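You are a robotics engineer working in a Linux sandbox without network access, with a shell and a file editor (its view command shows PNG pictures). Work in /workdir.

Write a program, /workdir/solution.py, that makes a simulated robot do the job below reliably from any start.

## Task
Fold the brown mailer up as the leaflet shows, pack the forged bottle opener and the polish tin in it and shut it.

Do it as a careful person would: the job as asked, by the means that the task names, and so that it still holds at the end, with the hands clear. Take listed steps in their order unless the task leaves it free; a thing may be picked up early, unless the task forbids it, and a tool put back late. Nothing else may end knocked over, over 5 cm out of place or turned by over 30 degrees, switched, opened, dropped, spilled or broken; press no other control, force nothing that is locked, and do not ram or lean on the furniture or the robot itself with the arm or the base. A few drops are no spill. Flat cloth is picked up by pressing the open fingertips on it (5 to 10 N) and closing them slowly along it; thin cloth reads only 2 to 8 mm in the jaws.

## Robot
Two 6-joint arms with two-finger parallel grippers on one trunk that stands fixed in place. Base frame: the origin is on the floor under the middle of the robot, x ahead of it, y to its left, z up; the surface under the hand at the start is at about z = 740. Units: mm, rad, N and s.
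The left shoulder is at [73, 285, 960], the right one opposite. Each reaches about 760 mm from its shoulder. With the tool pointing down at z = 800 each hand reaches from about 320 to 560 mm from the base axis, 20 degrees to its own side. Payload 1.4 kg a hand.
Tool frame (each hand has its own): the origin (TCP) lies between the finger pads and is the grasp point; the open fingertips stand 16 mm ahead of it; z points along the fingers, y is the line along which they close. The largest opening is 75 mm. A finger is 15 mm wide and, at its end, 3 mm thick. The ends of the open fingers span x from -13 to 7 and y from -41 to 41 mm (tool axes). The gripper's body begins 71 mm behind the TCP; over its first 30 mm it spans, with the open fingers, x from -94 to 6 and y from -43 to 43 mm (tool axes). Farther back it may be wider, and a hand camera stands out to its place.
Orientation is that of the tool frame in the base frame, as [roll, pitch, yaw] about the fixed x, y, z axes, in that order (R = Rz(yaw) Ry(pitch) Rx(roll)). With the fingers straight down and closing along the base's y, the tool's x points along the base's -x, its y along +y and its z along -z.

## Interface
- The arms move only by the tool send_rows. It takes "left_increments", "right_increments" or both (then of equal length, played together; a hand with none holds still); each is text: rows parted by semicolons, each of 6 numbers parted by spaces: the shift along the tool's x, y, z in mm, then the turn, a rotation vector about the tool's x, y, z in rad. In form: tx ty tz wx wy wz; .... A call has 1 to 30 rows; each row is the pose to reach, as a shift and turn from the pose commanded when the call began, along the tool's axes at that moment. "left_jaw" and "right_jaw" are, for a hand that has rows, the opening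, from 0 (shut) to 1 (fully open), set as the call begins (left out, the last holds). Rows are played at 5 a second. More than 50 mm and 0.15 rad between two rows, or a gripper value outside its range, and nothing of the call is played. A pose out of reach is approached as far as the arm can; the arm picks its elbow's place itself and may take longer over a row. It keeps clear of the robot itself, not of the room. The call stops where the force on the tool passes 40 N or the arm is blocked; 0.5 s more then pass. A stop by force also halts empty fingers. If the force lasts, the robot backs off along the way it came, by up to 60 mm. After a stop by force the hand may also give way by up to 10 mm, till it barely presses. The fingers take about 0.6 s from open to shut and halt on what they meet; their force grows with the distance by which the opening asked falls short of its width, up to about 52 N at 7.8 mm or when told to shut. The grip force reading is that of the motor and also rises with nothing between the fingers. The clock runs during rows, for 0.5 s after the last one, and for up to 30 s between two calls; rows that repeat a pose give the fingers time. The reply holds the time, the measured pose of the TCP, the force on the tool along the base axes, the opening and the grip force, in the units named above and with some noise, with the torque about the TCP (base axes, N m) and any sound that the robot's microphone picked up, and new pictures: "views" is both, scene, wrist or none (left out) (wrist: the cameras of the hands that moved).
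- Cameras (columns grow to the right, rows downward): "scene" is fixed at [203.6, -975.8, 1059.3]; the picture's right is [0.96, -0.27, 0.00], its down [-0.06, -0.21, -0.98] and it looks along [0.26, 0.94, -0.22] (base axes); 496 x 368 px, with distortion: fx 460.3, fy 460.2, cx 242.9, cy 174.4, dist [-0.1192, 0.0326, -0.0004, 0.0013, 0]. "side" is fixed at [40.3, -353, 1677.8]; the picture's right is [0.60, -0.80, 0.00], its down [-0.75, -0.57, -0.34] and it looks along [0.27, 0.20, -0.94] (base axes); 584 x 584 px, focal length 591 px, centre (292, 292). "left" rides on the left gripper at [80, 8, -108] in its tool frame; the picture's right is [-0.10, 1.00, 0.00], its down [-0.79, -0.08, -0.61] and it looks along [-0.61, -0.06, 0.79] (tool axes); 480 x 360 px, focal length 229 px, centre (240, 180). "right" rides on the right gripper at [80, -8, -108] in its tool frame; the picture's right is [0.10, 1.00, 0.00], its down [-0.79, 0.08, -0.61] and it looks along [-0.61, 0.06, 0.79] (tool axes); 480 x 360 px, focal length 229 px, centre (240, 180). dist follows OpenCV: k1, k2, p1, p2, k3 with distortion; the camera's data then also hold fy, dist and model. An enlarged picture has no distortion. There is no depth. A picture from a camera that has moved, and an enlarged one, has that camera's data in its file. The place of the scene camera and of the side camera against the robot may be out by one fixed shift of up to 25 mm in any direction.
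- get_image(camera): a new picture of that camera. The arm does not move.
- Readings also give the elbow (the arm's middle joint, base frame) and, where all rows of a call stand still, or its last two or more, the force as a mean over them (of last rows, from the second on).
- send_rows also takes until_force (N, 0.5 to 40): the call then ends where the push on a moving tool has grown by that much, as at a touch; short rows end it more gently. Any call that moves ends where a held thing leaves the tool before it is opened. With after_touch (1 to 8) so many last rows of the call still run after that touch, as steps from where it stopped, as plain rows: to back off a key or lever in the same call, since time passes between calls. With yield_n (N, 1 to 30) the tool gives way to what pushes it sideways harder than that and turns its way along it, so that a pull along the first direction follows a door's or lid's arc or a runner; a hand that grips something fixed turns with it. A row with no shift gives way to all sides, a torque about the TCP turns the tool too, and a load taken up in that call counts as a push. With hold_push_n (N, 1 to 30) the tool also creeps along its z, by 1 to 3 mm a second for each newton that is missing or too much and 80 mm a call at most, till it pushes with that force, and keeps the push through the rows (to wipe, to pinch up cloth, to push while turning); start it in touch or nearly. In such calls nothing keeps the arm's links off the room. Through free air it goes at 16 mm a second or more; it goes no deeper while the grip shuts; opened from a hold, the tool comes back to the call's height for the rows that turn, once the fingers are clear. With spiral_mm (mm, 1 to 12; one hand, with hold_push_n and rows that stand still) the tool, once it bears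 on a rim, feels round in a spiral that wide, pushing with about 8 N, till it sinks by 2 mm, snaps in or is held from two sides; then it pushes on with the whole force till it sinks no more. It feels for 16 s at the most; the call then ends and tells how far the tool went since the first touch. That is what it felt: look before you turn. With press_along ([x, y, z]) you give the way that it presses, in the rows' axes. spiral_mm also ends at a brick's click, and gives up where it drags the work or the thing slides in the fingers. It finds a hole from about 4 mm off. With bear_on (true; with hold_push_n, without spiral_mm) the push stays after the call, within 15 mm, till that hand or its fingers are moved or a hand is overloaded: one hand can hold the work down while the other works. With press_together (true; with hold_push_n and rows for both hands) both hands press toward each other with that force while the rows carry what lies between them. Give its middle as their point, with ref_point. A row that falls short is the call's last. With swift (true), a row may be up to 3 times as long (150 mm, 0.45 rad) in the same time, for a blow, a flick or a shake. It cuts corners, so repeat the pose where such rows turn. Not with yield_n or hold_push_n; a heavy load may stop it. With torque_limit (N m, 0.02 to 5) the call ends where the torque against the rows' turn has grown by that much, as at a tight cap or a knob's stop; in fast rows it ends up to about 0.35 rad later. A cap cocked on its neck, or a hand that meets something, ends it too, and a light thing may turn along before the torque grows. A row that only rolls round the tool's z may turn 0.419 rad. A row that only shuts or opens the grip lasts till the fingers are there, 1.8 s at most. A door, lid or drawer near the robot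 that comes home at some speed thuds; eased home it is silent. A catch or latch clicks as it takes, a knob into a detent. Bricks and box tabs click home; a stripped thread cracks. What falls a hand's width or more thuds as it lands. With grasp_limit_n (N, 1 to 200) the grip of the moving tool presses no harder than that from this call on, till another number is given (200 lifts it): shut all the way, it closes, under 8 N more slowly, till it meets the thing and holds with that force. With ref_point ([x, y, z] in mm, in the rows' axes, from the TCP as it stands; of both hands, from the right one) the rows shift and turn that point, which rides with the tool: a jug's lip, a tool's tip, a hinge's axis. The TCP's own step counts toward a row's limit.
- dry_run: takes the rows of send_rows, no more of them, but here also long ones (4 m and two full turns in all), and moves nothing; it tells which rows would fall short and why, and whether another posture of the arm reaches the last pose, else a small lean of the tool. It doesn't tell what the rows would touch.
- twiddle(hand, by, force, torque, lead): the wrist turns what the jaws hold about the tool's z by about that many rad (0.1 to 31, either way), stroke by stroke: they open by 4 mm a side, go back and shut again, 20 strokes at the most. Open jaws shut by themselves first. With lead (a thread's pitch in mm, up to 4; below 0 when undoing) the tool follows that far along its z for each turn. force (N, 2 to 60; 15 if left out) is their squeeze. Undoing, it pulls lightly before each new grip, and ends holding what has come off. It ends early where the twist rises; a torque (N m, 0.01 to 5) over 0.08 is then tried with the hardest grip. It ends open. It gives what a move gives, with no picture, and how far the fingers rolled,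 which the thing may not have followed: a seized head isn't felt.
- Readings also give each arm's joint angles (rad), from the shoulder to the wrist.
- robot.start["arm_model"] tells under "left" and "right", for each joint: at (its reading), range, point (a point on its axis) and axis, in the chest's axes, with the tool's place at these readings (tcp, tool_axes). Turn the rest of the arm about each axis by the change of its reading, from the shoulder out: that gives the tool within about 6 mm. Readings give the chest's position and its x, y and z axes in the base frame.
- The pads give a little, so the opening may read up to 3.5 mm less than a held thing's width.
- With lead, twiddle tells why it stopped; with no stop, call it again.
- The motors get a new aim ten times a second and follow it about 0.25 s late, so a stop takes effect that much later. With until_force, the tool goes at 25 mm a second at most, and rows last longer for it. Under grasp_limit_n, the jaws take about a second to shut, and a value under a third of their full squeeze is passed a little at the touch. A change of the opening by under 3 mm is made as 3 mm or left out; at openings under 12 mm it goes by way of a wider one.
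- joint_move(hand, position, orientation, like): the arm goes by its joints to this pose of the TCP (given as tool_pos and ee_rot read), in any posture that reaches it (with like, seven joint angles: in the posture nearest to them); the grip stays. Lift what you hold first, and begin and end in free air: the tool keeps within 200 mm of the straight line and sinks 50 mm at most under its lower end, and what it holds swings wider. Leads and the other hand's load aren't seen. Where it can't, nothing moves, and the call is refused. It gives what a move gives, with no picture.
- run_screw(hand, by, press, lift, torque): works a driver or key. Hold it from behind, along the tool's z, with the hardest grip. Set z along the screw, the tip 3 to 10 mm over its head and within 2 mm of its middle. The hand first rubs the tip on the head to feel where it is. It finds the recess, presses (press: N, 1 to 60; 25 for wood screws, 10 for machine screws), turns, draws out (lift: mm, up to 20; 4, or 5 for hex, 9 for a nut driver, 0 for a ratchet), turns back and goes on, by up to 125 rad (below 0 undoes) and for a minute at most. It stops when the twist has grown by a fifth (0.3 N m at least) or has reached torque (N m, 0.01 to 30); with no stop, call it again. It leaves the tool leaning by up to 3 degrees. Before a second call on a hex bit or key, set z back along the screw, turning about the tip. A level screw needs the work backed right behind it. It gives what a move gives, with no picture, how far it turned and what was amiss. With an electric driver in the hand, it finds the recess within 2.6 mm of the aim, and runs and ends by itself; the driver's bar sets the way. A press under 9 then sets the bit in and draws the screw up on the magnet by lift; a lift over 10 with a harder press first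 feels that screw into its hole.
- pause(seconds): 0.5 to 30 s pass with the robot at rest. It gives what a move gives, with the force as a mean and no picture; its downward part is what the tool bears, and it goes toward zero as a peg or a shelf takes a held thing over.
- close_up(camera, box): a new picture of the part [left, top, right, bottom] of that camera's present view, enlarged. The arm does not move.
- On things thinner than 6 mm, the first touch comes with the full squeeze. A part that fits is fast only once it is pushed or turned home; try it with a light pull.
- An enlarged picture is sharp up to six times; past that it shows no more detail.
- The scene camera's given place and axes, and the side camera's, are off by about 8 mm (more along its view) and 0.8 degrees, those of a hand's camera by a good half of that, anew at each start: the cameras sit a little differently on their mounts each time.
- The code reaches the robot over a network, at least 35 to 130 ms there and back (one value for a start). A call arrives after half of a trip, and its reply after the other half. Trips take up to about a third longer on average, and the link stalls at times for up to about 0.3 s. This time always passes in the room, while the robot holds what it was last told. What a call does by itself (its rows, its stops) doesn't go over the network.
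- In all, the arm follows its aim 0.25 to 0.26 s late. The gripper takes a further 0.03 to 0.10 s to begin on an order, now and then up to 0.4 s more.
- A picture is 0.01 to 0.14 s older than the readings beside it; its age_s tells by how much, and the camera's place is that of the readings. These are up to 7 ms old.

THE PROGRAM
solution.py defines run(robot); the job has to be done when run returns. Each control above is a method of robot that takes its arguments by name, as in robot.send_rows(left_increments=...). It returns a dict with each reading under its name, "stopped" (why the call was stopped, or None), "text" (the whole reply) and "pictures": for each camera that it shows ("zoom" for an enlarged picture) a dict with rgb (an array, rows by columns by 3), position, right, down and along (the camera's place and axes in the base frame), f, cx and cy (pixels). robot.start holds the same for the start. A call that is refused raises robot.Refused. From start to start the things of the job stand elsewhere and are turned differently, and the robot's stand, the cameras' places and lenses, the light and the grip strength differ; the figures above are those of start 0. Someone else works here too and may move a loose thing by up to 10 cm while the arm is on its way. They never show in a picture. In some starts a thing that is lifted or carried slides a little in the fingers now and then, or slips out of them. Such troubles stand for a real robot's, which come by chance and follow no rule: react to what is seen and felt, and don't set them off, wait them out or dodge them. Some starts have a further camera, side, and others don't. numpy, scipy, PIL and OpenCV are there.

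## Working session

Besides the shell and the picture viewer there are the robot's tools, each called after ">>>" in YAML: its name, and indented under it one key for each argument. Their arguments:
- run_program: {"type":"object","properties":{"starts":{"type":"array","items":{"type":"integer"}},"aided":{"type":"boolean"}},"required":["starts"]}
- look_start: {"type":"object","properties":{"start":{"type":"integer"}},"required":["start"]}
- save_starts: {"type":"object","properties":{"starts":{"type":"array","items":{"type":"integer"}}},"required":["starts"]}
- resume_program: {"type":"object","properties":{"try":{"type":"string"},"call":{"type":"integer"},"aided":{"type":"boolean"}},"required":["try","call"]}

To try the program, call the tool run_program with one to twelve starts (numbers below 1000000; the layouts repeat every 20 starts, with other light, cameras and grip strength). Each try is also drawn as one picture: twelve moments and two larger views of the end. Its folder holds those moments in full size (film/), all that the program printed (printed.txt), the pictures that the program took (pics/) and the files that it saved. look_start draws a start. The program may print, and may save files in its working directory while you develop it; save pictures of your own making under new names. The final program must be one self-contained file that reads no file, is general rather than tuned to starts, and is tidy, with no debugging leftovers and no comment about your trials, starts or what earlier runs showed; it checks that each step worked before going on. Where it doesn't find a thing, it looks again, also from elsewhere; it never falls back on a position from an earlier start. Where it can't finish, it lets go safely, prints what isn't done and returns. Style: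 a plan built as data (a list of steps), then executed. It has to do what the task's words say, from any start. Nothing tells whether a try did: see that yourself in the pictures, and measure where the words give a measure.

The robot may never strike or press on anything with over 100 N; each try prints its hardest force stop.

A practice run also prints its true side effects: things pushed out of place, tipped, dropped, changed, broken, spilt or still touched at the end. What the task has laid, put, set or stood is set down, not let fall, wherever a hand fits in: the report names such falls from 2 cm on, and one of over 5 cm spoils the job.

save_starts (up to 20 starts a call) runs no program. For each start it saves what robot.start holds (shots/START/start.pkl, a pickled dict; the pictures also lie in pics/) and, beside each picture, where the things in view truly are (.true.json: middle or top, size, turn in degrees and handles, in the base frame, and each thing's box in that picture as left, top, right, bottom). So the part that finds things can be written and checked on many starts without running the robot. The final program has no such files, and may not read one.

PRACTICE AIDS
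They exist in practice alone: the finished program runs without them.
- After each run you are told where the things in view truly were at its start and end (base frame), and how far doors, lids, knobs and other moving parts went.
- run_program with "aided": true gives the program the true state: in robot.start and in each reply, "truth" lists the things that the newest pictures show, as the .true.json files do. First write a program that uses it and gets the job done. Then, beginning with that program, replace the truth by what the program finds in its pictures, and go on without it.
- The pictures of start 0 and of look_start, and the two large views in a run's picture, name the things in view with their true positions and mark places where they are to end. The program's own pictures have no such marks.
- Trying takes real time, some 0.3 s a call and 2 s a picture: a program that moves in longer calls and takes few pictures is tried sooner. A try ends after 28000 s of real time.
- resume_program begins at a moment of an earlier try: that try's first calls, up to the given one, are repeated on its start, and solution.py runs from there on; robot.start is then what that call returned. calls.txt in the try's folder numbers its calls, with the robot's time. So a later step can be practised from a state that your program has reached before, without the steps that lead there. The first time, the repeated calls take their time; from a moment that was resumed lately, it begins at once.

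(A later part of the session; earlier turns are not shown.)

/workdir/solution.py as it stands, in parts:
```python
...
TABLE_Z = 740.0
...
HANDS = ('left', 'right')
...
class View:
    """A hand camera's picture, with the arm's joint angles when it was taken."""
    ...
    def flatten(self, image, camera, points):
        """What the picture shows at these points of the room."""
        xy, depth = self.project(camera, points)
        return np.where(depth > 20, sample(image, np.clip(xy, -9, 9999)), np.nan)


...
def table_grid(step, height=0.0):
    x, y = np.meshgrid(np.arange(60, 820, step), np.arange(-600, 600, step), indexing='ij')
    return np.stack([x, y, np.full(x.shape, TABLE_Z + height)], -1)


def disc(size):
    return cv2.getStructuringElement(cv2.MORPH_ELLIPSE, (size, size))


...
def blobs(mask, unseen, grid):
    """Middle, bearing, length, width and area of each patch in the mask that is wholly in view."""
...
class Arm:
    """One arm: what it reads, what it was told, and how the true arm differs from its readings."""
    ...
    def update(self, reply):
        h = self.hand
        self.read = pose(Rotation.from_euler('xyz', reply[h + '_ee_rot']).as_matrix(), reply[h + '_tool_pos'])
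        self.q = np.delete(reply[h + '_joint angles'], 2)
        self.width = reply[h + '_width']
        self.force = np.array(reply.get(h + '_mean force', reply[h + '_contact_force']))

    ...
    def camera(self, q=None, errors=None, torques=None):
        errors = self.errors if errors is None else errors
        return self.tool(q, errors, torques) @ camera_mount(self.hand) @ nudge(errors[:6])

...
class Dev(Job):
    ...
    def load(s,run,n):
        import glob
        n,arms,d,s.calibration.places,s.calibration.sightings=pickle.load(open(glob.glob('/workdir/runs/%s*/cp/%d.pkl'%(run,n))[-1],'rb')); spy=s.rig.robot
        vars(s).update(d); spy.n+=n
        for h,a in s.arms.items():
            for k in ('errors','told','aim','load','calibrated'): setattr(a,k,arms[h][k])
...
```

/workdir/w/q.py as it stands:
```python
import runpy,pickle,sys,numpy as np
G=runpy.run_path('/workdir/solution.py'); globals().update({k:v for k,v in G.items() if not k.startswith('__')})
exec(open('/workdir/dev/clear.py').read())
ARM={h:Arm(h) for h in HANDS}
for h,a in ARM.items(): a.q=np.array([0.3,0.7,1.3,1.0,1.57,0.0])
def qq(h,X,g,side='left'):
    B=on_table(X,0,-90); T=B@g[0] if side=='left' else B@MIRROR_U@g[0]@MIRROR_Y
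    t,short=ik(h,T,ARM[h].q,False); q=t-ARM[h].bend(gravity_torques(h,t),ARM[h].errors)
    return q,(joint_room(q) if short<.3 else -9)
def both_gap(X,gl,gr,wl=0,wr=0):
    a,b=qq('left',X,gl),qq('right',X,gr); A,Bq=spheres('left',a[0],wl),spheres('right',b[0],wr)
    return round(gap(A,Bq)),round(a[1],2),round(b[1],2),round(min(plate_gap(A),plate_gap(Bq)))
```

```bash
cd /workdir && cat src/h_asurvey.py src/h_awares.py; cat dev/h.py dev/all.py mk.sh res.sh all.sh
```

```text
# ---------------------------------------------------------------- looking round
# Poses of the left hand as x, y, height over the table, and its turn inward, pitch and roll.

BLANK_SURVEY = [(300, 230, 280, 35, 5, 0), (380, 230, 240, 80, 0, 0), (400, 260, 280, 30, 15, 0), (270, 200, 260, 70, -10, 0)]
WARE_SURVEY = [(290, 300, 260, 0, 0, 0), (430, 290, 260, 0, 15, 0), (290, 300, 250, 0, -22, 0),
               (360, 400, 270, -25, 10, 0), (380, 180, 270, 0, 10, 0), (330, 330, 270, 70, 0, 0)]
CLOSE_SURVEY = [(0, 150, 130, 60, 0, 0), (40, 130, 110, 110, 10, -10), (0, 140, 100, 20, -5, 30),
                (20, 140, 120, 0, 25, 0), (-20, 170, 90, 65, -18, 20), (-40, 150, 110, -30, 10, 20),
                (20, 130, 120, 70, 30, -25), (0, 130, 90, 45, 0, 0)]


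def views_from(job, place, hands=HANDS, middle=(0, 0)):
    x, y, height, turn, pitch, roll = place
    poses = {h: pose(rz(-SIDE[h] * turn) @ ry(-pitch) @ rx(-SIDE[h] * roll) @ DOWN,
                     (middle[0] + x, middle[1] + SIDE[h] * y, TABLE_Z + height)) for h in hands}
    poses = {h: T for h, T in poses.items() if job.arms[h].joints_for(T) is not None}
    if not poses:
        return []
    job.rig.fly(poses, dict.fromkeys(poses, 75), rest=2, look=True)
    return job.rig.views()


def find_blank(job):
    """Finds the flat blank, and from where it lies the room that the table offers."""
    for place in BLANK_SURVEY:
        found = []
        for view in views_from(job, place):
            camera = job.arms[view.hand].camera(view.q)
            box, score = search_blank(view, camera)
            fit = box is not None and fit_camera(view, inv(box) @ camera, 30)
            if fit:
                found.append((score, box, view, fit))
        if len(found) == 2 and abs(wrap(place_of(found[0][1])[2] - place_of(found[1][1])[2])) < 15:
            break
    else:
        raise Failed('the blank is not to be seen')
    job.box = between(found[0][1], found[1][1], 0.5)
    return [(view, fit) for _, _, view, fit in found]


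def calibrate(job):
    """Learns both arms' errors from close views of the blank, which must lie still meanwhile."""
    calibration = job.calibration
    before = len(calibration.sightings), len(calibration.places), {h: a.errors for h, a in job.arms.items()}
    first = find_blank(job)
    calibration.places.append(place_of(job.box))
    for view, fit in first:
        calibration.add(view, *fit)
    middle = apply(job.box, (0, 40, 0))
    for place in CLOSE_SURVEY[:8 if before[1] else 5]:
        calibration.solve()
        for view in views_from(job, place, middle=(np.clip(middle[0], 300, 430), 0.7 * middle[1])):
            fit = fit_camera(view, inv(on_table(*calibration.places[-1])) @ job.arms[view.hand].camera(view.q), 20)
            if fit:
                calibration.add(view, *fit)
    calibration.solve()
    job.box = on_table(*calibration.places[-1])
    for arm in job.arms.values():
        arm.calibrated = True
    if not before[1]:
        reach = apply(job.box, FLAT_POINTS)[:, 0]
        job.front = reach.min()
        job.home = on_table(np.clip(reach.max() - 240, 288, 305), 0, -90)
        job.tray = on_table(np.clip(reach.max() - 255, 390, 410), 0, -90)
    then = job.box
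    job.look()
    if np.abs(twist(inv(then) @ job.box)).max() > 6:
        del calibration.sightings[before[0]:], calibration.places[before[1]:]
        for hand, errors in before[2].items():
            job.arms[hand].errors = errors
        raise Failed('the blank has moved meanwhile')


# ---------------------------------------------------------------- the wares

Ware = namedtuple('Ware', 'hand width newtons half_length R place')
WARES = {'opener': Ware('right', 18, 200, 50, lean(10, -15, 0), (0, 22)),
         'tin': Ware('left', 49, 30, 0, lean(0, -20, 270), (0, -19))}
GRIP_HEIGHT, LOW_CARRY, HIGH_CARRY = 4.0, 20, 70
GRIP_LEANS = [(0, 0), (15, 0), (-15, 0), (0, 14), (0, -14), (15, 14), (15, -14), (28, 0), (-24, 0), (28, 14), (28, -14), (40, 0)]
PARKING = [(x, y) for y in (375, 430, 330) for x in (390, 450, 330, 270)]


def locate(job, name):
    """Looks for a ware from one place after another."""
    hand = WARES[name].hand
    for place in WARE_SURVEY:
        for view in views_from(job, place, [hand]):
            found = find_ware(name, view, job.arms[hand].camera(view.q))
            if found:
                job.things[name] = min(found, key=lambda T: np.linalg.norm(T[:2, 3] - job.box[:2, 3]))
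                return
    raise Failed(f'the {name} is not to be seen')


def grip_at(R, place, height=0.0, push=NO_PUSH):
    return tip(R, (place[0], place[1], TABLE_Z + GRIP_HEIGHT + height), push)


def hover(R, place):
    """Where the hand's camera sees the whole of a ware that it is about to take."""
    return shift(z=35) @ grip_at(R, place)[0] @ shift(x=15, z=-65)


def can_pose(arm, T):
    """Whether the arm reaches this pose with the hand clear of the table and of the robot's own plate."""
    points = apply(T, np.vstack(gripper_parts(0)[4:]))
    plate = np.hypot(np.maximum(points[:, 0] - 160, 0), np.maximum(points[:, 2] - 856, 0))
    return plate.min() > 25 and points[:, 2].min() > TABLE_Z + 9 and arm.joints_for(T) is not None


def can_take(arm, R, place):
    return all(can_pose(arm, T) for T in (grip_at(R, place)[0], grip_at(R, place, 35)[0], hover(R, place)))


def bearing_of(R):
    return np.degrees(np.arctan2(R[1, 0], R[0, 0]))


def grips(job, name, lies, R):
    """The ways in which a hand that leans like R, turned about the upright, can take a ware: the easiest first."""
    arm, (x, y, yaw) = job.arms[WARES[name].hand], place_of(lies)
    bearings = (yaw, yaw + 180) if name == 'opener' else range(0, 360, 20)
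    found = [turned for turned in (rz(bearing - bearing_of(R)) @ R for bearing in bearings)
             if can_take(arm, turned, (x, y))]
    return sorted(found, key=lambda turned: abs(arm.joints_for(grip_at(turned, (x, y))[0])[5]))


def route(arm, R, start, R_end, end):
    """A low way from one grip to another on which the hand only turns about the upright, or None."""
    short, s = wrap(bearing_of(R_end) - bearing_of(R)), np.linspace(0, 1, 13)
    early, late = np.minimum(2 * s, 1), np.maximum(2 * s - 1, 0)
    for turn in (short, short - 360 * np.sign(short)):
        for gone, turned in ((s, s), (early, late), (late, early)):
            way = [grip_at(rz(turn * t) @ R, start[:2] + g * (end[:2] - start[:2]), LOW_CARRY) for g, t in zip(gone, turned)]
            if all(can_pose(arm, T) for T, _ in way):
                return way
    return None


def packing_way(job, name, lies):
    """The grip and the low way by which a ware gets beside the tray, or None."""
    ware, box = WARES[name], job.box if job.locked else job.tray
    R_end, beside = box[:3, :3] @ ware.R, apply(box, (-205 * SIDE[ware.hand], -15, 0))
    ways = ((R, route(job.arms[ware.hand], R, lies[:3, 3], R_end, beside)) for R in grips(job, name, lies, R_end))
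    return next((way for way in ways if way[1]), None)


def in_the_way(job, name, lies):
    """Whether a ware that lies there is in the way of the blank or the fingers."""
    start, way = place_of(job.box @ shift(*MIDDLE)), way_home(job)
    work = [on_table(x, 0, -90) for x in np.linspace(job.home[0, 3], job.tray[0, 3], 5)]
    swept = [on_table(*(start + way * (s, s, t))) @ shift(*-MIDDLE)
             for s in np.linspace(0, 1, 7) for t in np.linspace(0, 1, 2 + int(abs(way[2]) / 8))]
    fingers = [(u, v, 0) for u in (-255, 255) for v in (-40, 0, 40)]
    points = np.vstack([apply(box, FLAT_POINTS[::3]) for box in work + swept] + [apply(box, fingers) for box in work])
    along, across, _ = apply(inv(lies), points).T
    return np.hypot(np.maximum(np.abs(along) - WARES[name].half_length, 0), across).min() < 45


def parking_way(job, name, lies):
    """The grip and the low way by which a ware gets to a free place from which it can be packed, or None."""
    ware = WARES[name]
    arm = job.arms[ware.hand]
    places = (on_table(x, y * SIDE[ware.hand], place_of(lies)[2] + turn)
              for x, y in PARKING if x > job.front + 80 for turn in (0, 40, -40, 80, -80))
    for place in places:
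        if not in_the_way(job, name, place) and packing_way(job, name, place):
            for R in (R for along, across in GRIP_LEANS for R in grips(job, name, lies, lean(along, across, 0))):
                R_end = place[:3, :3] @ lies[:3, :3].T @ R
                way = can_take(arm, R_end, place[:2, 3]) and route(arm, R, lies[:3, 3], R_end, place[:3, 3])
                if way:
                    return R, way
    return None


def is_parked(job, name):
    lies = job.things.get(name)
    return name in job.done or lies is not None and not in_the_way(job, name, lies) and bool(packing_way(job, name, lies))


def check_held(job, name):
    if abs(job.arms[WARES[name].hand].width - WARES[name].width) > 8:
        del job.things[name]
        job.carrying = None
        raise Failed(f'the {name} is not in the hand')


def pick_up(job, name, plan_way):
    """Hovers over a ware till it is seen where it was thought to be, takes it and carries it along the planned way."""
    ware, rig = WARES[name], job.rig
    hand, opening = ware.hand, min(75, ware.width + 35)
    for _ in range(4):
        lies = job.things[name]
        planned = plan_way(job, name, lies)
        if not planned:
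            raise Failed(f'the {name} cannot be taken where it lies')
        rig.fly({hand: hover(planned[0], lies[:2, 3])}, {hand: 75}, rest=2, look=True, grasp_limit_n=200)
        found = [T for T in find_ware(name, rig.views()[0], job.arms[hand].camera())
                 if np.linalg.norm(T[:2, 3] - lies[:2, 3]) < 150]
        if not found:
            locate(job, name)
            continue
        job.things[name] = found[0]
        turn = wrap(place_of(found[0])[2] - place_of(lies)[2], 180) if name == 'opener' else 0
        if np.linalg.norm(found[0][:2, 3] - lies[:2, 3]) < 20 and abs(turn) < 12:
            break
    else:
        raise Failed(f'the {name} is not where it was seen')
    start, (R, way) = found[0][:2, 3], planned
    R = rz(turn) @ R if can_take(job.arms[hand], rz(turn) @ R, start) else R
    rig.move({hand: [grip_at(R, start, 35)]}, {hand: opening}, rest=0)
    rig.move({hand: [grip_at(R, start)]}, step=15, rest=2)
    rig.move({hand: [grip_at(R, start)]}, {hand: 0}, rest=7, grasp_limit_n=ware.newtons)
    job.note('gripped', pt=apply(inv(job.box), (*start, 750)), size=300)
    check_held(job, name)
    job.carrying = hand
    rig.move({hand: [grip_at(R, start, LOW_CARRY)]}, step=10, rest=0)
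    rig.move({hand: way[1:]}, rest=0)
    check_held(job, name)
    return way[-1][0][:3, :3]


def set_down(job, name, R, place, height):
    hand, rig = WARES[name].hand, job.rig
    rig.move({hand: [grip_at(R, place, height + 12)]}, step=12, rest=0)
    rig.move({hand: [grip_at(R, place, height), grip_at(R, place, height, -3 * UP)]}, step=5, rest=2)
    job.note('set', pt=apply(inv(job.box), (*place[:2], 750)), size=300)
    check_held(job, name)
    job.carrying = None
    rig.move({hand: [grip_at(R, place, height)]}, {hand: WARES[name].width + 10}, rest=4, grasp_limit_n=200)
    rig.move({hand: [backed(grip_at(R, place, height), 35), shift(z=height) @ hover(R, place)]}, step=15, rest=2, look=True)
    return rig.views()[0]


def park(job, name):
    """Puts a ware aside, out of the way of the folding."""
    arm = job.arms[WARES[name].hand]
    R = pick_up(job, name, parking_way)
    view = set_down(job, name, R, apply(arm.tool(arm.aim), (0, 0, TIP)), 0)
    del job.things[name]
    for found in find_ware(name, view, arm.camera()):
        job.things[name] = found


def pack(job, name):
    ware = WARES[name]
    R = pick_up(job, name, packing_way)
    beside, place = apply(job.box, (-205 * SIDE[ware.hand], -15, 0)), apply(job.box, (*ware.place, 0))
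    job.rig.move({ware.hand: [grip_at(R, beside, HIGH_CARRY), grip_at(R, place, HIGH_CARRY)]}, rest=0)
    check_held(job, name)
    view = set_down(job, name, R, place, CARD)
    say('  in tray', [apply(inv(job.box), T[:3, 3]) for T in find_ware(name, view, job.arms[ware.hand].camera())])
    job.done.add(name)


import pickle, os, time
np.set_printoptions(suppress=True,precision=1,linewidth=170)
def say(*a):
    with open('say.txt','a') as f: print(*a,file=f)
class Spy:
    def __init__(s,robot): s._r=robot; s.start=robot.start; s.Refused=robot.Refused; s.log=[('start',{},robot.start,'')]; s.n=0; s.tag=''; s.truth={}; s.looks=[]
    def __getattr__(s,name):
        f=getattr(s._r,name)
        def g(**k):
            s.n+=1
            r=f(**k); s.log.append((name,k,r,s.tag))
            if r.get('pictures'): s.truth.update(truths(r))
            if r.get('stopped') or 'out of reach' in r['text']: say('  !!',s.n,(r.get('stopped') or '')[:90],[x for x in r['text'].split('\n') if 'reach' in x])
            for x in r['text'].split('\n'):
                if 'heard' in x: say('  ~~',s.n,x)
            return r
        return g
    def save(s): pickle.dump(s.log,open('log.pkl','wb')); pickle.dump(s.looks,open('looks.pkl','wb'))
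def plain(k):
    k=k.replace('brown mailer ','').replace('wall top','rim').replace(' wall','').replace('lid wing','wing').replace(' flap','')
    return {'brown mailer':'box','polish tin':'tin','forged bottle opener':'opener'}.get(k,k)
def truths(r):
    T={plain(t['name']):t for t in r.get('truth') or []}; m=T.get('box')
    def pitch(k):
        a=rz(-m['yaw'])@T[k]['axis']*(1 if 'left' in k else -1); return np.degrees(np.arctan2(a[2],a[1]))
    if m and m['tilt']<2:
        for h in HANDS:
            if 'front' not in T and h+' front ear' in T: T['front']={'now':-pitch(h+' front ear')}
            if 'back' not in T and h+' back ear' in T: T['back']={'now':pitch(h+' back ear')}
        for h in HANDS:
            if 'lid' not in T and h+' wing' in T and 'back' in T: T['lid']={'now':wrap(pitch(h+' wing')-T['back']['now'])}
    return T
def truth_line(T):
    m=T.get('box')
    return (str([int(c) for c in m['centre']])+' %g %g | '%(m['yaw'],m['tilt']) if m else '')+', '.join('%s %.0f'%(k.replace('left ','L').replace('right ','R'),t['now']) for k,t in sorted(T.items()) if 'now' in t and abs(t['now'])>1.5)
PIV={'front':(0,-56.4),'back':(0,56.4),'left outer':(-98.2,0),'right outer':(98.2,0)}
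def truth_place(T):
    m=T.get('box')
    if not m: return None
    P=[((0,0),m['centre'][:2])]+[(p,T[k]['pivot'][:2]) for k,p in PIV.items() if 'pivot' in T.get(k,'')]
    return least_squares(lambda x:np.r_[np.ravel([apply(on_table(*x),(*p,0))[:2]-q for p,q in P]),x[2]-m['yaw']],[*m['centre'][:2],m['yaw']]).x
def zoom(spy,cams,cam,pt,size):
    p=cams[cam]; d=np.array(pt,float)-p['position']; z=d@p['along']
    x=p['f']*(d@p['right'])/z+p['cx'];y=p['f']*(d@p['down'])/z+p['cy'];w=p['f']*size/z/2
    H,W=p['rgb'].shape[:2]
    return spy.close_up(camera=cam,box=[int(max(0,x-w)),int(max(0,y-w*H/W)),int(min(W,x+w)),int(min(H,y+w*H/W))])
class Dev(Job):
    notes=False; side='left'; mock=False; label=''; off=None; stop=None; most=999; seen=None
    def note(s,tag,pt=(0,30,50),size=480,cam='scene'):
        if s.mock or not s.notes or (s.notes is not True and not any(n in s.label for n in s.notes)): return
        spy=s.rig.robot; spy.tag=s.label+' '+tag; r=zoom(spy,s.cams,cam,apply(s.box,pt),size)
        say('  ',tag,*['%s%s%s%.0f'%(h[0],*(a.round().astype(int) for a in s.felt('left',h)),s.arms[h].width) for h in HANDS],truth_line(truths(r)))
    def look(s,loose=()):
        if s.mock: return s.stand_by(*HANDS)
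        spy=s.rig.robot; spy.tag=s.label+' look'; spy.truth={}; s.seen=None
        spy.looks.append((len(spy.log),s.box,dict(s.angles),set(s.locked),loose,{h:a.errors for h,a in s.arms.items()}))
        s.seen=Job.look(s,loose); return s.seen
    def begin(s,step):
        s.most-=1
        if s.most<0 or s.stop and s.stop in step.name: raise KeyboardInterrupt
        s.label=step.action.__name__+''.join(' '+str(x)[0] for x in step.args); s.rig.robot.tag=s.label; s.seen=None; s.t0=time.time()
    def trouble(s,step,e):
        import traceback; say('  TROUBLE',s.label,s.rig.robot.n,str(e)[:110],[f'{f.name}:{f.lineno}' for f in traceback.extract_tb(e.__traceback__)][1:-2]); s.note('failed')
    def end(s,step):
        if s.mock: return
        spy=s.rig.robot; T=spy.truth; p=truth_place(T); out=[]
        if s.seen:
            if p is not None and s.off is None: s.off=s.box@inv(on_table(*p)); out+=['off',place_of(s.box)-p]
            out+=['%.2f'%s.seen.share,place_of(s.box).round()]
            if p is not None: out+=['err',place_of(s.box)-place_of(s.off@on_table(*p))]
            out+=['%s %.0f/%.0f'%(k.replace('left ','L').replace('right ','R'),s.angles[k],T[k]['now'] if k in T else np.nan) for k in HINGES if (k in (step.hinges or ()) and k not in s.locked) or (k in T and abs(T[k]['now']-s.angles[k])>6)]
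        for k in step.args:
            if k in s.things and k in T: out+=[k,place_of(s.things[k]).round(),'true',T[k]['centre'],T[k]['yaw'],T[k]['tilt']]
        say('OK ' if step.done(s) else 'NOT',s.label,'#%d'%s.attempt,'n=%d'%spy.n,'t=%d'%s.rig.reply['t'],*out)
        d={k:v for k,v in vars(s).items() if k not in('rig','arms','calibration','mock','notes','seen','stop','most')}
        os.makedirs('cp',exist_ok=True); pickle.dump((spy.n,{h:vars(a) for h,a in s.arms.items()},d,s.calibration.places,s.calibration.sightings),open('cp/%d.pkl'%spy.n,'wb'))
    def load(s,run,n):
        import glob
        n,arms,d,s.calibration.places,s.calibration.sightings=pickle.load(open(glob.glob('/workdir/runs/%s*/cp/%d.pkl'%(run,n))[-1],'rb')); spy=s.rig.robot
        vars(s).update(d); spy.n+=n
        for h,a in s.arms.items():
            for k in ('errors','told','aim','load','calibrated'): setattr(a,k,arms[h][k])
def begin(robot):
    spy=Spy(robot)
    if 'left_joint angles' not in spy.start: spy.start=spy.pause(seconds=.5)
    job=Dev(spy); job.mock=hasattr(type(robot),'is_mock')
    job.cams={k:{**v,'rgb':v['rgb'][...,0]*0} for k,v in (robot.start.get('pictures') or {}).items() if k in('scene','side')}
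    if job.mock: robot.job=job
    return job
def run(robot):
    job=begin(robot); t0=time.time()
    try: main(job); say('DONE')
    except Failed as e: say('FAILED',e); job.let_go()
    except KeyboardInterrupt: say('STOPPED')
    finally: say('real %d s'%(time.time()-t0),truth_line(job.rig.robot.truth)); job.rig.robot.save()
def main(job):
    job.notes=['shut']
    execute(job,build_plan())
#!/bin/bash
cd /workdir; cat src/[a-h]_*.py dev/h.py "$@" > solution.py; python3 -c "import ast;ast.parse(open('solution.py').read())"
#!/bin/bash
# res.sh RUN N NOTES STOP [extra python in main]
cd /workdir; cat > /tmp/r.py <<EOF
def main(job):
    job.load('$1',$2); job.notes=$3; job.stop=$4; job.most=${5:-99}
    ${6:-pass}
    execute(job,build_plan())
EOF
./mk.sh /tmp/r.py
#!/bin/bash
# brief digest of every try of a run
cd /workdir; for d in runs/${1}*; do echo "== $d"; grep -v "^   " $d/say.txt | grep -Ev "^OK .*#0 " | sed -E 's/[LR]front ear (89|90), //g;s/[LR]back ear (89|90),? ?//g;s/[LR]outer (89|90), //g;s/[LR]inner 9[0-9], //g;s/[LR]rim (8[0-9]|9[0-3]),? ?//g;s/ err \[[^]]*\]//;s/hand out of reach, approached as far as the arm can//g' | grep -v '^  !!' | cut -c1-${2:-210}; tail -3 $d/printed.txt; done
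```

```bash
cd /workdir && ./all.sh 080 170; cat w/t2.py; cat lg.py sheet.py; ls runs | tail -12
```

```text
== runs/080_start14
  TROUBLE bring_home 14 stopped in row 6 (left hand): the force on the tool passed its limit at 40 N (the readings are from after the  ['bring_home:1355', 'drag_blank:139
NOT bring_home #0 n=21 t=52 0.91 [311. -31. -81.]
OK  bring_home #1 n=29 t=66 0.90 [304.  -4. -89.]
  TROUBLE crease_front_ear l 179 the left hand has missed the card []
NOT crease_front_ear l #0 n=186 t=485 0.79 [376. -19. -92.] Lfront ear -0/1 Rinner 16/22
  TROUBLE crease_front_ear l 192 the left hand has missed the card []
NOT crease_front_ear l #1 n=199 t=515 0.80 [369. -34. -91.] Lfront ear -0/8 Rinner 15/22
OK  bring_home #2 n=206 t=530 0.78 [392.  -2. -90.] Lfront ear 0/8 Rinner 16/22
  TROUBLE crease_front_ear l 209 stopped in row 8 (right hand): the force on the tool passed its limit at 42 N (the readings are from after the ['crease_front_ear:1559', 
NOT crease_front_ear l #2 n=214 t=545 0.77 [391.  -3. -91.] Lfront ear 0/8
OK  crease_front_ear l #3 n=229 t=593 0.80 [388.  -1. -90.] Lfront ear 96/95
  ~~ 258 heard: click, click
  ~~ 281 heard: click, click
  TROUBLE pack o 299 stopped in row 2 (right hand): the force on the tool passed its limit at 40 N (the readings are from after the ['pack:1302', 'set_down:1281']
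NOT pack o #0 n=304 t=771 0.81 [375.  -5. -87.] opener [ 364. -363.   43.] true [401.0, -9.0, 753.0] -86.0 0
  TROUBLE pack o 310 the opener is not to be seen ['pack:1298']
NOT pack o #1 n=313 t=791 0.79 [375.  -7. -87.] opener [ 364. -363.   43.] true [401.0, -9.0, 753.0] -86.0 0
  TROUBLE pack o 319 the opener is not to be seen ['pack:1298']
NOT pack o #2 n=322 t=810 0.80 [373.  -6. -87.] opener [ 364. -363.   43.] true [401.0, -9.0, 753.0] -86.0 0
  TROUBLE pack o 328 the opener is not to be seen ['pack:1298']
NOT pack o #3 n=331 t=830 0.81 [375.  -6. -87.] opener [ 364. -363.   43.] true [401.0, -9.0, 753.0] -86.0 0
FAILED could not pack the opener
real 1144 s [386, -7, 741] -87 0 | back 89, front 89, lid -2, 
== runs/080_start2
NOT bring_home #0 n=28 t=64 0.90 [296.   5. -95.]
NOT bring_home #1 n=36 t=78 0.90 [293.   1. -94.]
NOT bring_home #2 n=44 t=91 0.89 [298.  -0. -93.]
NOT bring_home #3 n=52 t=104 0.88 [293.   1. -92.]
NOT bring_home #4 n=60 t=118 0.89 [293.   2. -92.]
NOT bring_home #5 n=68 t=131 0.88 [289.   5. -91.]
NOT bring_home #6 n=76 t=144 0.89 [294.   1. -93.]
NOT bring_home #7 n=84 t=158 0.89 [294.   0. -93.]
NOT bring_home #8 n=92 t=171 0.89 [293.   2. -93.]
NOT bring_home #9 n=100 t=184 0.88 [296.   1. -92.]
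NOT bring_home #10 n=108 t=198 0.90 [301.  -3. -93.]
NOT bring_home #11 n=116 t=211 0.90 [295.   2. -92.]
NOT bring_home #12 n=124 t=224 0.89 [295.   2. -92.]
NOT bring_home #13 n=132 t=238 0.89 [295.   3. -93.]
NOT bring_home #14 n=140 t=251 0.88 [295.   4. -93.]
OK  bring_home #15 n=148 t=264 0.90 [299.  -1. -93.]
  TROUBLE crease_front_ear l 298 the left hand has missed the card []
NOT crease_front_ear l #0 n=305 t=680 0.81 [377. -15. -91.] Lfront ear 1/1
  TROUBLE crease_front_ear l 311 the left hand has missed the card []
NOT crease_front_ear l #1 n=318 t=710 0.79 [373. -27. -90.] Lfront ear 0/4
  TROUBLE crease_front_ear l 321 stopped in row 7 (right hand): the force on the tool passed its limit at 47 N (the readings are from after the ['crease_front_ear:1559', 
NOT crease_front_ear l #2 n=326 t=724 0.80 [372. -28. -91.] Lfront ear 0/4
  TROUBLE crease_front_ear l 332 the left hand has missed the card []
NOT crease_front_ear l #3 n=339 t=755 0.84 [370. -33. -90.] Lfront ear 0/8
FAILED could not draw the mailer to its working place
real 961 s [371, -36, 742] -90 0 | back 40, front 82, Lfront ear 8, Linner 23, Lrim 19, Rinner 19, Rrim 19
== runs/080_start6
NOT bring_home #0 n=18 t=49 0.91 [433. -47.  37.]
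NOT bring_home #1 n=26 t=66 0.83 [342. -53.   7.]
NOT bring_home #2 n=34 t=83 0.76 [297. -57. -20.]
NOT bring_home #3 n=42 t=101 0.76 [268. -47. -55.]
NOT bring_home #4 n=50 t=117 0.89 [275.  -9. -79.]
NOT bring_home #5 n=58 t=132 0.90 [284.  -2. -84.]
NOT bring_home #6 n=66 t=146 0.89 [287.   0. -83.]
NOT bring_home #7 n=74 t=160 0.91 [287.   0. -83.]
NOT bring_home #8 n=82 t=173 0.90 [286.  -1. -83.]
NOT bring_home #9 n=90 t=187 0.90 [284.  -3. -85.]
NOT bring_home #10 n=98 t=201 0.89 [293.   2. -85.]
NOT bring_home #11 n=106 t=215 0.88 [293.  -0. -86.]
NOT bring_home #12 n=114 t=229 0.87 [293.  -0. -86.]
NOT bring_home #13 n=122 t=242 0.90 [296.  -0. -88.]
NOT bring_home #14 n=130 t=256 0.90 [305.   4. -86.]
OK  bring_home #15 n=138 t=269 0.86 [306.  -0. -89.]
  TROUBLE roll_first_side 322 stopped in row 3 (left hand): the force on the tool passed its limit at 45 N (the readings are from after the  ['roll_first_side:1627', 'rol
NOT roll_first_side #0 n=331 t=804 0.71 [363. -29. -89.] back 44/44 Louter 51/52 Lrim 5/43 Linner 67/26
FAILED could not draw the mailer to its working place
real 1165 s [363, -34, 741] -90 0 | back 44, front 80, Lback ear 94, Lfront ear 96, Linner 26, Louter 52, Lrim 43, Rback ear 91, Rfront ear 96, Rinner 22, Rrim 19
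== runs/080_start8
  TROUBLE park o 18 the opener is not where it was seen []
NOT park o #0 n=20 t=57 opener [ 538. -225.  -30.] true [540.0, -219.0, 750.0] 145.0 0
  TROUBLE park o 28 the opener is not where it was seen []
NOT park o #1 n=30 t=82 opener [ 537. -224.  -30.] true [540.0, -219.0, 750.0] 145.0 0
  TROUBLE park o 38 the opener is not where it was seen []
NOT park o #2 n=40 t=108 opener [ 537. -224.  -30.] true [540.0, -219.0, 750.0] 145.0 0
  TROUBLE park o 48 the opener is not where it was seen []
NOT park o #3 n=50 t=133 opener [ 537. -224.  -30.] true [540.0, -219.0, 750.0] 145.0 0
  TROUBLE park o 58 the opener is not where it was seen []
NOT park o #4 n=60 t=159 opener [ 537. -225.  -30.] true [540.0, -219.0, 750.0] 145.0 0
  TROUBLE park o 68 the opener is not where it was seen []
NOT park o #5 n=70 t=185 opener [ 537. -225.  -31.] true [540.0, -219.0, 750.0] 145.0 0
FAILED could not put the opener aside
real 169 s [374, 99, 741] -58 0 | 
import runpy,pickle,sys,glob,time,numpy as np,cv2
G=runpy.run_path('/workdir/solution.py'); globals().update({k:v for k,v in G.items() if not k.startswith('__')})
d=glob.glob('/workdir/runs/%s*'%sys.argv[1])[0]; L=pickle.load(open(d+'/log.pkl','rb'))
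cp=pickle.load(open(sorted(glob.glob(d+'/cp/*'))[0],'rb')); A={h:Arm(h) for h in HANDS}; ims=[]
for i in map(int,sys.argv[2:]):
    r=L[i][2]
    for h in HANDS:
        if h not in r['pictures']: continue
        a=A[h]; a.errors=cp[1][h]['errors']; a.calibrated=True; a.update(r); V=View(a,r['pictures'][h]); C=a.camera()
        print(i,h,L[i][3],[place_of(T) for n in WARES for T in find_ware(n,V,C)])
        im=r['pictures'][h]['rgb'][:,:,::-1].copy(); im[np.isnan(V.light)]//=2; ims.append(im)
cv2.imwrite('w/o.png',np.hstack(ims))
import pickle,sys,glob,numpy as np
d=sorted(glob.glob('/workdir/runs/%s*'%sys.argv[1]))[-1]; L=pickle.load(open(d+'/log.pkl','rb'))
last=int(open(d+'/calls.txt').read().split('\n')[-2].split()[0]); o=last-(len(L)-1)
H=sys.argv[4:] or ['left','right']
for i,(n,k,r,t) in enumerate(L):
    if int(sys.argv[2])<=i+o<=int(sys.argv[3]) and 'left_width' in r:
        print(i+o,n[:4],*['%s%s F%s w%.1f'%(h[0],np.round(r[h+'_tool_pos']).astype(int).tolist(),np.round(r[h+'_contact_force']).astype(int).tolist(),r[h+'_width']) for h in H])
import sys,pickle,glob,cv2,numpy as np
def sheet(run,cols=4,sel=None,w=470,cams=None):
    d=sorted(glob.glob('/workdir/runs/%s*'%run))[-1]; L=pickle.load(open(d+'/log.pkl','rb')); ims=[]
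    for i,(n,k,r,tag) in enumerate(L):
        if i==0: continue
        for c,p in (r.get('pictures') or {}).items():
            if cams and c not in cams: continue
            im=p['rgb'][:,:,::-1].astype('f4'); im=np.clip(im*125/im.mean()*.85,0,255).astype('u1'); s=w/im.shape[1]; im=cv2.resize(im,None,fx=s,fy=s,interpolation=cv2.INTER_AREA)
            H=int(w*.75); o=np.zeros((H,w,3),'u1'); a=max(0,(im.shape[0]-H)//2); im=im[a:a+H]; o[:im.shape[0],:im.shape[1]]=im[:,:w]
            cv2.putText(o,'%d %s'%(len(ims),tag),(3,14),0,.5,(0,255,255),1); ims.append(o)
    print(d,len(ims))
    if sel: ims=[ims[i] for i in sel if -len(ims)<=i<len(ims)]
    while len(ims)%cols: ims.append(ims[0]*0)
    cv2.imwrite('/workdir/w/o.png',np.vstack([np.hstack(ims[i:i+cols]) for i in range(0,len(ims),cols)]))
if __name__=='__main__':
    a=sys.argv; sheet(a[1],int(a[2]) if len(a)>2 else 4,list(eval(a[3])) if len(a)>3 and a[3] else None,int(a[4]) if len(a)>4 else 400,a[5].split(',') if len(a)>5 else None)
074_start14
074_start3
074_start6
075_start3
076_start3
077_start3
078_start3
079_start3
080_start14
080_start2
080_start6
080_start8
```

```bash
cd /workdir && cat > w/t3.py <<'EOF'
import runpy,pickle,sys,glob,time,numpy as np,cv2
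G=runpy.run_path('/workdir/solution.py'); globals().update({k:v for k,v in G.items() if not k.startswith('__')})
d=glob.glob('/workdir/runs/%s*'%sys.argv[1])[0]; L=pickle.load(open(d+'/log.pkl','rb'))
cp=pickle.load(open(sorted(glob.glob(d+'/cp/*'))[0],'rb')); A={h:Arm(h) for h in HANDS}; ims=[]
for i in map(int,sys.argv[2:]):
    r=L[i][2]
    for h in HANDS:
        if h not in (r.get('pictures') or {}): continue
        a=A[h]; a.errors=cp[1][h]['errors']; a.calibrated=True; a.update(r); view=View(a,r['pictures'][h]); camera=a.camera()
        grid = table_grid(2, 11)
        light, brown, green = (view.flatten(image, camera, grid) for image in (view.light, view.brown, view.green))
        unseen = np.isnan(light) | (np.linalg.norm(grid[..., :2] - camera[:2, 3], axis=-1) > 2 * (camera[2, 3] - TABLE_Z))
        brown, green = brown - np.percentile(brown[~unseen], 30), green - np.median(green[~unseen])
        ground = cv2.morphologyEx(np.nan_to_num(light), cv2.MORPH_CLOSE, disc(31))
        dark = (light < 0.62 * ground) & (np.abs(brown) < 0.075) & (green < 0.06)
        print(i,h,[np.round(np.r_[b[0],b[1:]]) for b in blobs(dark,unseen,grid)])
        im=np.dstack([np.nan_to_num(light)/3]*3).astype('u1'); im2=im.copy(); im2[(light<.62*ground)]=(255,0,0); im2[dark]=(0,0,255); im2[unseen]//=2
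        ims+= [x[150:380,80:300][::-1,::-1] for x in (im,im2)]
cv2.imwrite('w/o.png',np.hstack(ims))
EOF
python3 lg.py 080_start8 9 19 right; python3 w/t3.py 080_start8 11 12 13
```

```text
9 send r[293, -300, 1000] F[0, 0, 0] w75.1
10 send r[293, -300, 1000] F[0, 0, 0] w75.1
11 send r[527, -212, 862] F[-6, -1, -1] w75.1
12 send r[293, -300, 1000] F[0, 0, 0] w75.1
13 send r[525, -213, 863] F[-5, -1, -1] w75.1
14 send r[292, -300, 1000] F[2, 1, 2] w75.1
15 send r[526, -210, 862] F[4, 0, 0] w75.1
16 send r[292, -299, 1000] F[2, 1, 1] w75.1
17 send r[528, -211, 864] F[-5, -1, 0] w75.1
18 send r[292, -300, 1000] F[3, 0, 0] w75.1
19 send r[292, -300, 1000] F[2, 0, 1] w75.1
11 right [array([ 501., -193.,  -28.,   43.,   35.,  872.]), array([ 568., -238.,  -36.,   64.,   23.,  968.])]
12 right [array([ 218., -203.,  -88.,  103.,   19., 1220.]), array([ 406., -596.,   -0.,  280.,    8., 2808.]), array([ 536., -225.,  -30.,  136.,   33., 2992.])]
13 right [array([ 498., -192.,  -33.,   37.,   35.,  852.]), array([ 566., -236.,  -34.,   71.,   22., 1164.])]
```

View /workdir/w/o.png

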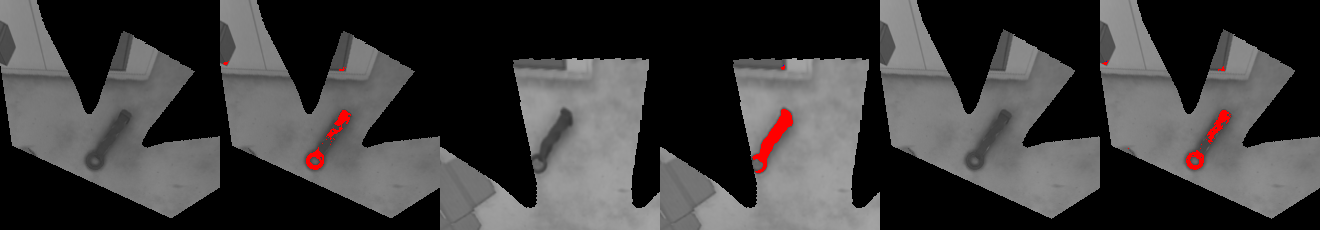

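```bash
cd /workdir && python3 lg.py 080_start14 288 304 right; cat w/h1.py; python3 - <<'EOF'
import pickle
L=pickle.load(open('/workdir/runs/080_start14/log.pkl','rb'))
print(L[299][2]['text'][:900])
for i in (290,291,292,302,303,304):
    for t in L[i][2].get('truth') or []:
        if 'opener' in t['name'] or t['name']=='brown mailer': print(i,{k:v for k,v in t.items() if k not in('box',)})
EOF
ls runs/080_start14/film
```

```text
288 send r[326, -247, 962] F[0, 0, -2] w74.9
289 send r[326, -248, 962] F[-2, 0, 0] w74.9
290 send r[339, -368, 869] F[0, 0, 0] w74.9
291 send r[368, -367, 805] F[-4, -1, 0] w52.9
292 send r[366, -369, 770] F[-1, 0, 1] w52.9
293 send r[366, -369, 770] F[0, 0, 1] w19.1
294 send r[363, -367, 788] F[1, 0, -5] w18.4
295 send r[369, -220, 784] F[-1, 0, -2] w18.4
296 send r[389, -3, 827] F[-3, -4, -2] w18.4
297 send r[390, -7, 777] F[-4, -3, 12] w18.0
298 send r[390, -8, 769] F[-9, -1, 29] w18.7
299 send r[391, -8, 767] F[1, 2, 4] w27.7
300 send r[391, -8, 767] F[0, 1, 5] w27.7
301 send r[394, -7, 768] F[2, 2, 7] w37.4
302 send r[384, -14, 798] F[2, 2, -1] w37.8
303 send r[382, -41, 844] F[1, 3, 0] w37.8
304 send r[327, -244, 962] F[2, -1, 0] w74.9
# contact heights and forces of presses, by the calibrated model
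exec(open('w/q.py').read())
import glob
for d in sorted(glob.glob('runs/%s*'%sys.argv[1])):
    L=pickle.load(open(d+'/log.pkl','rb')); K=pickle.load(open(d+'/looks.pkl','rb')); print(d); last=None
    for i,(n,k,r,tag) in enumerate(L):
        if 'left_width' not in r or not any(t in tag for t in ('ear','flap','second','rim')): continue
        E=[x for x in K if x[0]<=i]
        if not E: continue
        for h in HANDS:
            a=ARM[h]; a.errors=E[-1][5][h]; a.update(r)
            if a.width<0.5 and a.force[2]>9 and (tag,h)!=last:
                T=a.tool(torques=gravity_torques(h,a.q)+a.levers(a.q)@a.force); z=apply(T,gripper_parts(0)[0][:4].tolist()+gripper_parts(0)[2][:4].tolist())[:,2].min()-743
                if z<15: print('  %3d %-22s %s z %.1f F'%(i,tag,h[0],z),a.force.round()); last=(tag,h)
t: 761.9
left_tool_pos: [329.0, 226.1, 959.8]
left_ee_rot: [-2.894, 0.585, 2.164]
left_contact_force: [-0.3, 0.5, 0.2]
left_moment: [0.05, 0.0, 0.05]
left_width: 74.9
left_finger_force: 0.0
left_joint angles: [0.028, -0.024, 0.0, 1.963, 1.066, 0.953, -0.983]
left_elbow: [73.9, 300.1, 1224.0]
right_tool_pos: [390.9, -7.7, 767.0]
right_ee_rot: [-2.852, 0.161, -1.531]
right_contact_force: [1.0, 2.3, 4.4]
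right_moment: [-0.09, 0.12, -0.05]
right_width: 27.7
right_finger_force: 0.0
right_joint angles: [0.829, 0.731, 0.0, 1.742, 0.354, 1.665, -0.775]
right_elbow: [192.9, -155.1, 1157.0]
right joints allow a turn about the tool's z of: [2.967, -1.222]
chest position: [-0.0, -0.1, 960.1]
chest axes: [[1.0, 0.0, 0.0001], [0.0, 1.0, 0.0], [-0.0001, 0.0, 1.0]]
stops so far: 3, the hardest at 42 N
stopped in row 2 (right hand): the force on the tool passed its limit at 40 N (the readings are from af
290 {'name': 'brown mailer', 'centre': [386.0, -9.0, 741.0], 'size': [196.0, 113.0, 3.0], 'yaw': -87.0, 'tilt': 0, 'foot_top_z': [740.0, 743.0]}
290 {'name': 'forged bottle opener', 'centre': [376.0, -364.0, 750.0], 'size': [133.0, 38.0, 21.0], 'yaw': -136.0, 'tilt': 0, 'foot_top_z': [740.0, 761.0]}
291 {'name': 'brown mailer', 'centre': [386.0, -9.0, 741.0], 'size': [196.0, 113.0, 3.0], 'yaw': -87.0, 'tilt': 0, 'foot_top_z': [740.0, 743.0]}
291 {'name': 'forged bottle opener', 'centre': [376.0, -364.0, 750.0], 'size': [133.0, 38.0, 21.0], 'yaw': -136.0, 'tilt': 0, 'foot_top_z': [740.0, 761.0]}
292 {'name': 'brown mailer', 'centre': [386.0, -9.0, 741.0], 'size': [196.0, 113.0, 3.0], 'yaw': -87.0, 'tilt': 0, 'foot_top_z': [740.0, 743.0]}
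292 {'name': 'forged bottle opener', 'centre': [376.0, -364.0, 750.0], 'size': [133.0, 38.0, 21.0], 'yaw': -136.0, 'tilt': 0, 'foot_top_z': [740.0, 761.0]}
302 {'name': 'brown mailer', 'centre': [386.0, -7.0, 741.0], 'size': [196.0, 113.0, 3.0], 'yaw': -87.0, 'tilt': 0, 'foot_top_z': [740.0, 743.0]}
302 {'name': 'forged bottle opener', 'centre': [401.0, -9.0, 753.0], 'size': [133.0, 38.0, 21.0], 'yaw': -86.0, 'tilt': 0, 'foot_top_z': [743.0, 764.0]}
303 {'name': 'brown mailer', 'centre': [386.0, -7.0, 741.0], 'size': [196.0, 113.0, 3.0], 'yaw': -87.0, 'tilt': 0, 'foot_top_z': [740.0, 743.0]}
303 {'name': 'forged bottle opener', 'centre': [401.0, -9.0, 753.0], 'size': [133.0, 38.0, 21.0], 'yaw': -86.0, 'tilt': 0, 'foot_top_z': [743.0, 764.0]}
304 {'name': 'brown mailer', 'centre': [386.0, -7.0, 741.0], 'size': [196.0, 113.0, 3.0], 'yaw': -87.0, 'tilt': 0, 'foot_top_z': [740.0, 743.0]}
304 {'name': 'forged bottle opener', 'centre': [401.0, -9.0, 753.0], 'size': [133.0, 38.0, 21.0], 'yaw': -86.0, 'tilt': 0, 'foot_top_z': [743.0, 764.0]}
00_0s.png
01_41s.png
02_64s.png
03_106s.png
04_137s.png
05_199s.png
06_248s.png
07_349s.png
08_445s.png
09_615s.png
10_721s.png
11_834s.png
```

```bash
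cd /workdir && python3 lg.py 080_start14 173 218; echo; python3 lg.py 080_start2 318 322; grep -n "" runs/080_start14/calls.txt | sed -n '209,210p' | cut -c1-300
```

```text
173 send l[345, 237, 961] F[0, 1, -1] w74.9 r[342, -236, 961] F[2, -1, 0] w74.9
174 send l[345, 237, 961] F[0, 0, 0] w74.9 r[380, -178, 862] F[-3, -1, 0] w0.0
175 send l[345, 237, 961] F[-1, 0, -1] w74.9 r[380, -139, 777] F[0, 0, 2] w0.0
176 send l[345, 237, 961] F[0, 0, 0] w74.9 r[379, -143, 758] F[2, 1, 14] w0.0
177 send l[336, 119, 852] F[-3, 2, 1] w43.9 r[379, -143, 758] F[2, 1, 14] w0.0
178 send l[337, 118, 792] F[0, -1, 1] w43.9 r[379, -143, 758] F[2, 1, 14] w0.0
179 send l[346, 116, 792] F[-2, 0, 4] w13.0 r[379, -143, 758] F[2, 1, 14] w0.0
180 send l[346, 116, 792] F[1, 1, 1] w22.7 r[379, -143, 758] F[2, 1, 14] w0.0
181 send l[346, 116, 792] F[1, 0, 1] w22.7 r[376, -139, 760] F[2, 2, 16] w9.4
182 send l[350, 114, 827] F[1, 1, -1] w22.7 r[376, -139, 760] F[2, 2, 14] w9.4
183 send l[351, 136, 876] F[0, -1, 0] w22.7 r[376, -139, 760] F[4, 1, 16] w9.4
184 send l[351, 136, 876] F[0, -1, -1] w22.7 r[371, -168, 778] F[2, 0, 0] w10.1
185 send l[351, 136, 876] F[0, 0, 0] w22.7 r[366, -201, 819] F[2, 0, -1] w10.1
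186 send l[335, 222, 959] F[3, 0, -1] w74.9 r[327, -243, 959] F[1, 0, 1] w74.9
187 send l[335, 222, 959] F[2, -1, 2] w74.9 r[375, -187, 854] F[-5, -1, 1] w0.0
188 send l[335, 222, 959] F[2, 0, 0] w74.9 r[376, -159, 765] F[0, 0, 2] w0.0
189 send l[335, 223, 959] F[2, 1, 0] w74.9 r[370, -163, 752] F[3, -1, 30] w0.0
190 send l[335, 107, 850] F[2, -1, 0] w43.9 r[370, -163, 752] F[3, -2, 31] w0.0
191 send l[335, 105, 792] F[-4, 1, 0] w43.9 r[370, -163, 752] F[3, -2, 30] w0.0
192 send l[343, 105, 792] F[-4, 4, 1] w6.8 r[370, -163, 752] F[3, -2, 30] w0.0
193 send l[346, 104, 792] F[0, 0, 0] w16.9 r[370, -162, 752] F[3, -2, 31] w0.0
194 send l[346, 104, 792] F[-1, 1, 1] w16.9 r[368, -159, 754] F[0, 0, 30] w9.0
195 send l[348, 103, 826] F[3, 0, 0] w16.9 r[368, -159, 754] F[0, 0, 30] w9.0
196 send l[350, 128, 876] F[0, -1, -2] w16.9 r[368, -159, 754] F[0, 0, 31] w9.0
197 send l[350, 128, 876] F[0, 0, -2] w16.9 r[366, -188, 770] F[2, 1, -1] w10.1
198 send l[350, 128, 876] F[0, -1, -1] w16.9 r[364, -226, 808] F[0, 0, 0] w10.1
199 send l[333, 214, 960] F[1, 0, 0] w74.9 r[325, -252, 955] F[2, 0, 1] w74.9
200 send l[314, 19, 844] F[0, 1, 2] w40.0 r[325, -252, 955] F[1, 0, 0] w74.9
201 send l[319, -8, 790] F[-2, 1, 0] w40.0 r[325, -252, 955] F[1, -1, 1] w74.9
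202 send l[319, -9, 790] F[0, 1, 1] w2.5 r[325, -252, 955] F[1, 1, 0] w74.9
203 send l[340, 23, 790] F[0, -2, 0] w2.5 r[325, -252, 955] F[0, 0, 0] w74.9
204 send l[341, 24, 790] F[0, 0, 0] w29.5 r[325, -252, 955] F[1, 0, 0] w74.9
205 send l[335, 58, 851] F[1, -1, -3] w29.5 r[325, -252, 955] F[0, 0, 1] w74.9
206 send l[346, 234, 957] F[0, 0, -2] w74.9 r[338, -233, 954] F[-2, 0, -1] w74.9
207 send l[346, 234, 957] F[1, 0, 0] w74.9 r[395, -174, 850] F[3, 1, 0] w0.0
208 send l[346, 234, 957] F[0, -1, -1] w74.9 r[398, -146, 760] F[-4, -4, 8] w0.0
209 send l[346, 234, 957] F[0, 0, 1] w74.9 r[395, -144, 759] F[5, 0, 6] w0.0
210 send l[346, 235, 957] F[2, 0, 0] w74.9 r[396, -145, 760] F[2, 1, 5] w0.0
211 send l[346, 235, 957] F[2, 0, 0] w74.9 r[394, -143, 761] F[3, 1, 5] w9.7
212 send l[346, 235, 957] F[1, -1, 0] w74.9 r[391, -164, 788] F[1, 1, -1] w10.1
213 send l[346, 235, 957] F[1, 0, 0] w74.9 r[389, -192, 834] F[1, 1, -1] w10.1
214 send l[349, 233, 961] F[-2, 0, -2] w74.9 r[344, -238, 960] F[2, 0, 1] w74.9
215 send l[349, 233, 961] F[-2, 0, -1] w74.9 r[398, -171, 860] F[-5, -2, 0] w0.0
216 send l[349, 233, 961] F[-3, 0, 0] w74.9 r[394, -137, 774] F[0, -1, 2] w0.0
217 send l[349, 233, 961] F[-1, 1, -1] w74.9 r[392, -139, 756] F[3, 0, 21] w0.0
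218 send l[346, 125, 853] F[-2, 2, 0] w43.9 r[392, -139, 757] F[2, -1, 21] w0.0

318 send l[323, 220, 959] F[-4, -1, -1] w74.9 r[320, -249, 946] F[0, 0, -1] w74.9
319 send l[324, 220, 959] F[-2, -2, 0] w74.9 r[372, -202, 846] F[-2, -1, 1] w0.0
320 send l[324, 220, 959] F[-1, 0, -1] w74.9 r[374, -178, 758] F[-4, -3, 6] w0.0
321 send l[324, 220, 959] F[-1, -1, -1] w74.9 r[370, -175, 758] F[2, -2, 10] w0.0
322 send l[324, 220, 959] F[0, 0, 0] w74.9 r[370, -175, 758] F[1, 0, 6] w0.0
209:209 536.8 s send_rows
210:210 538.2 s send_rows
```

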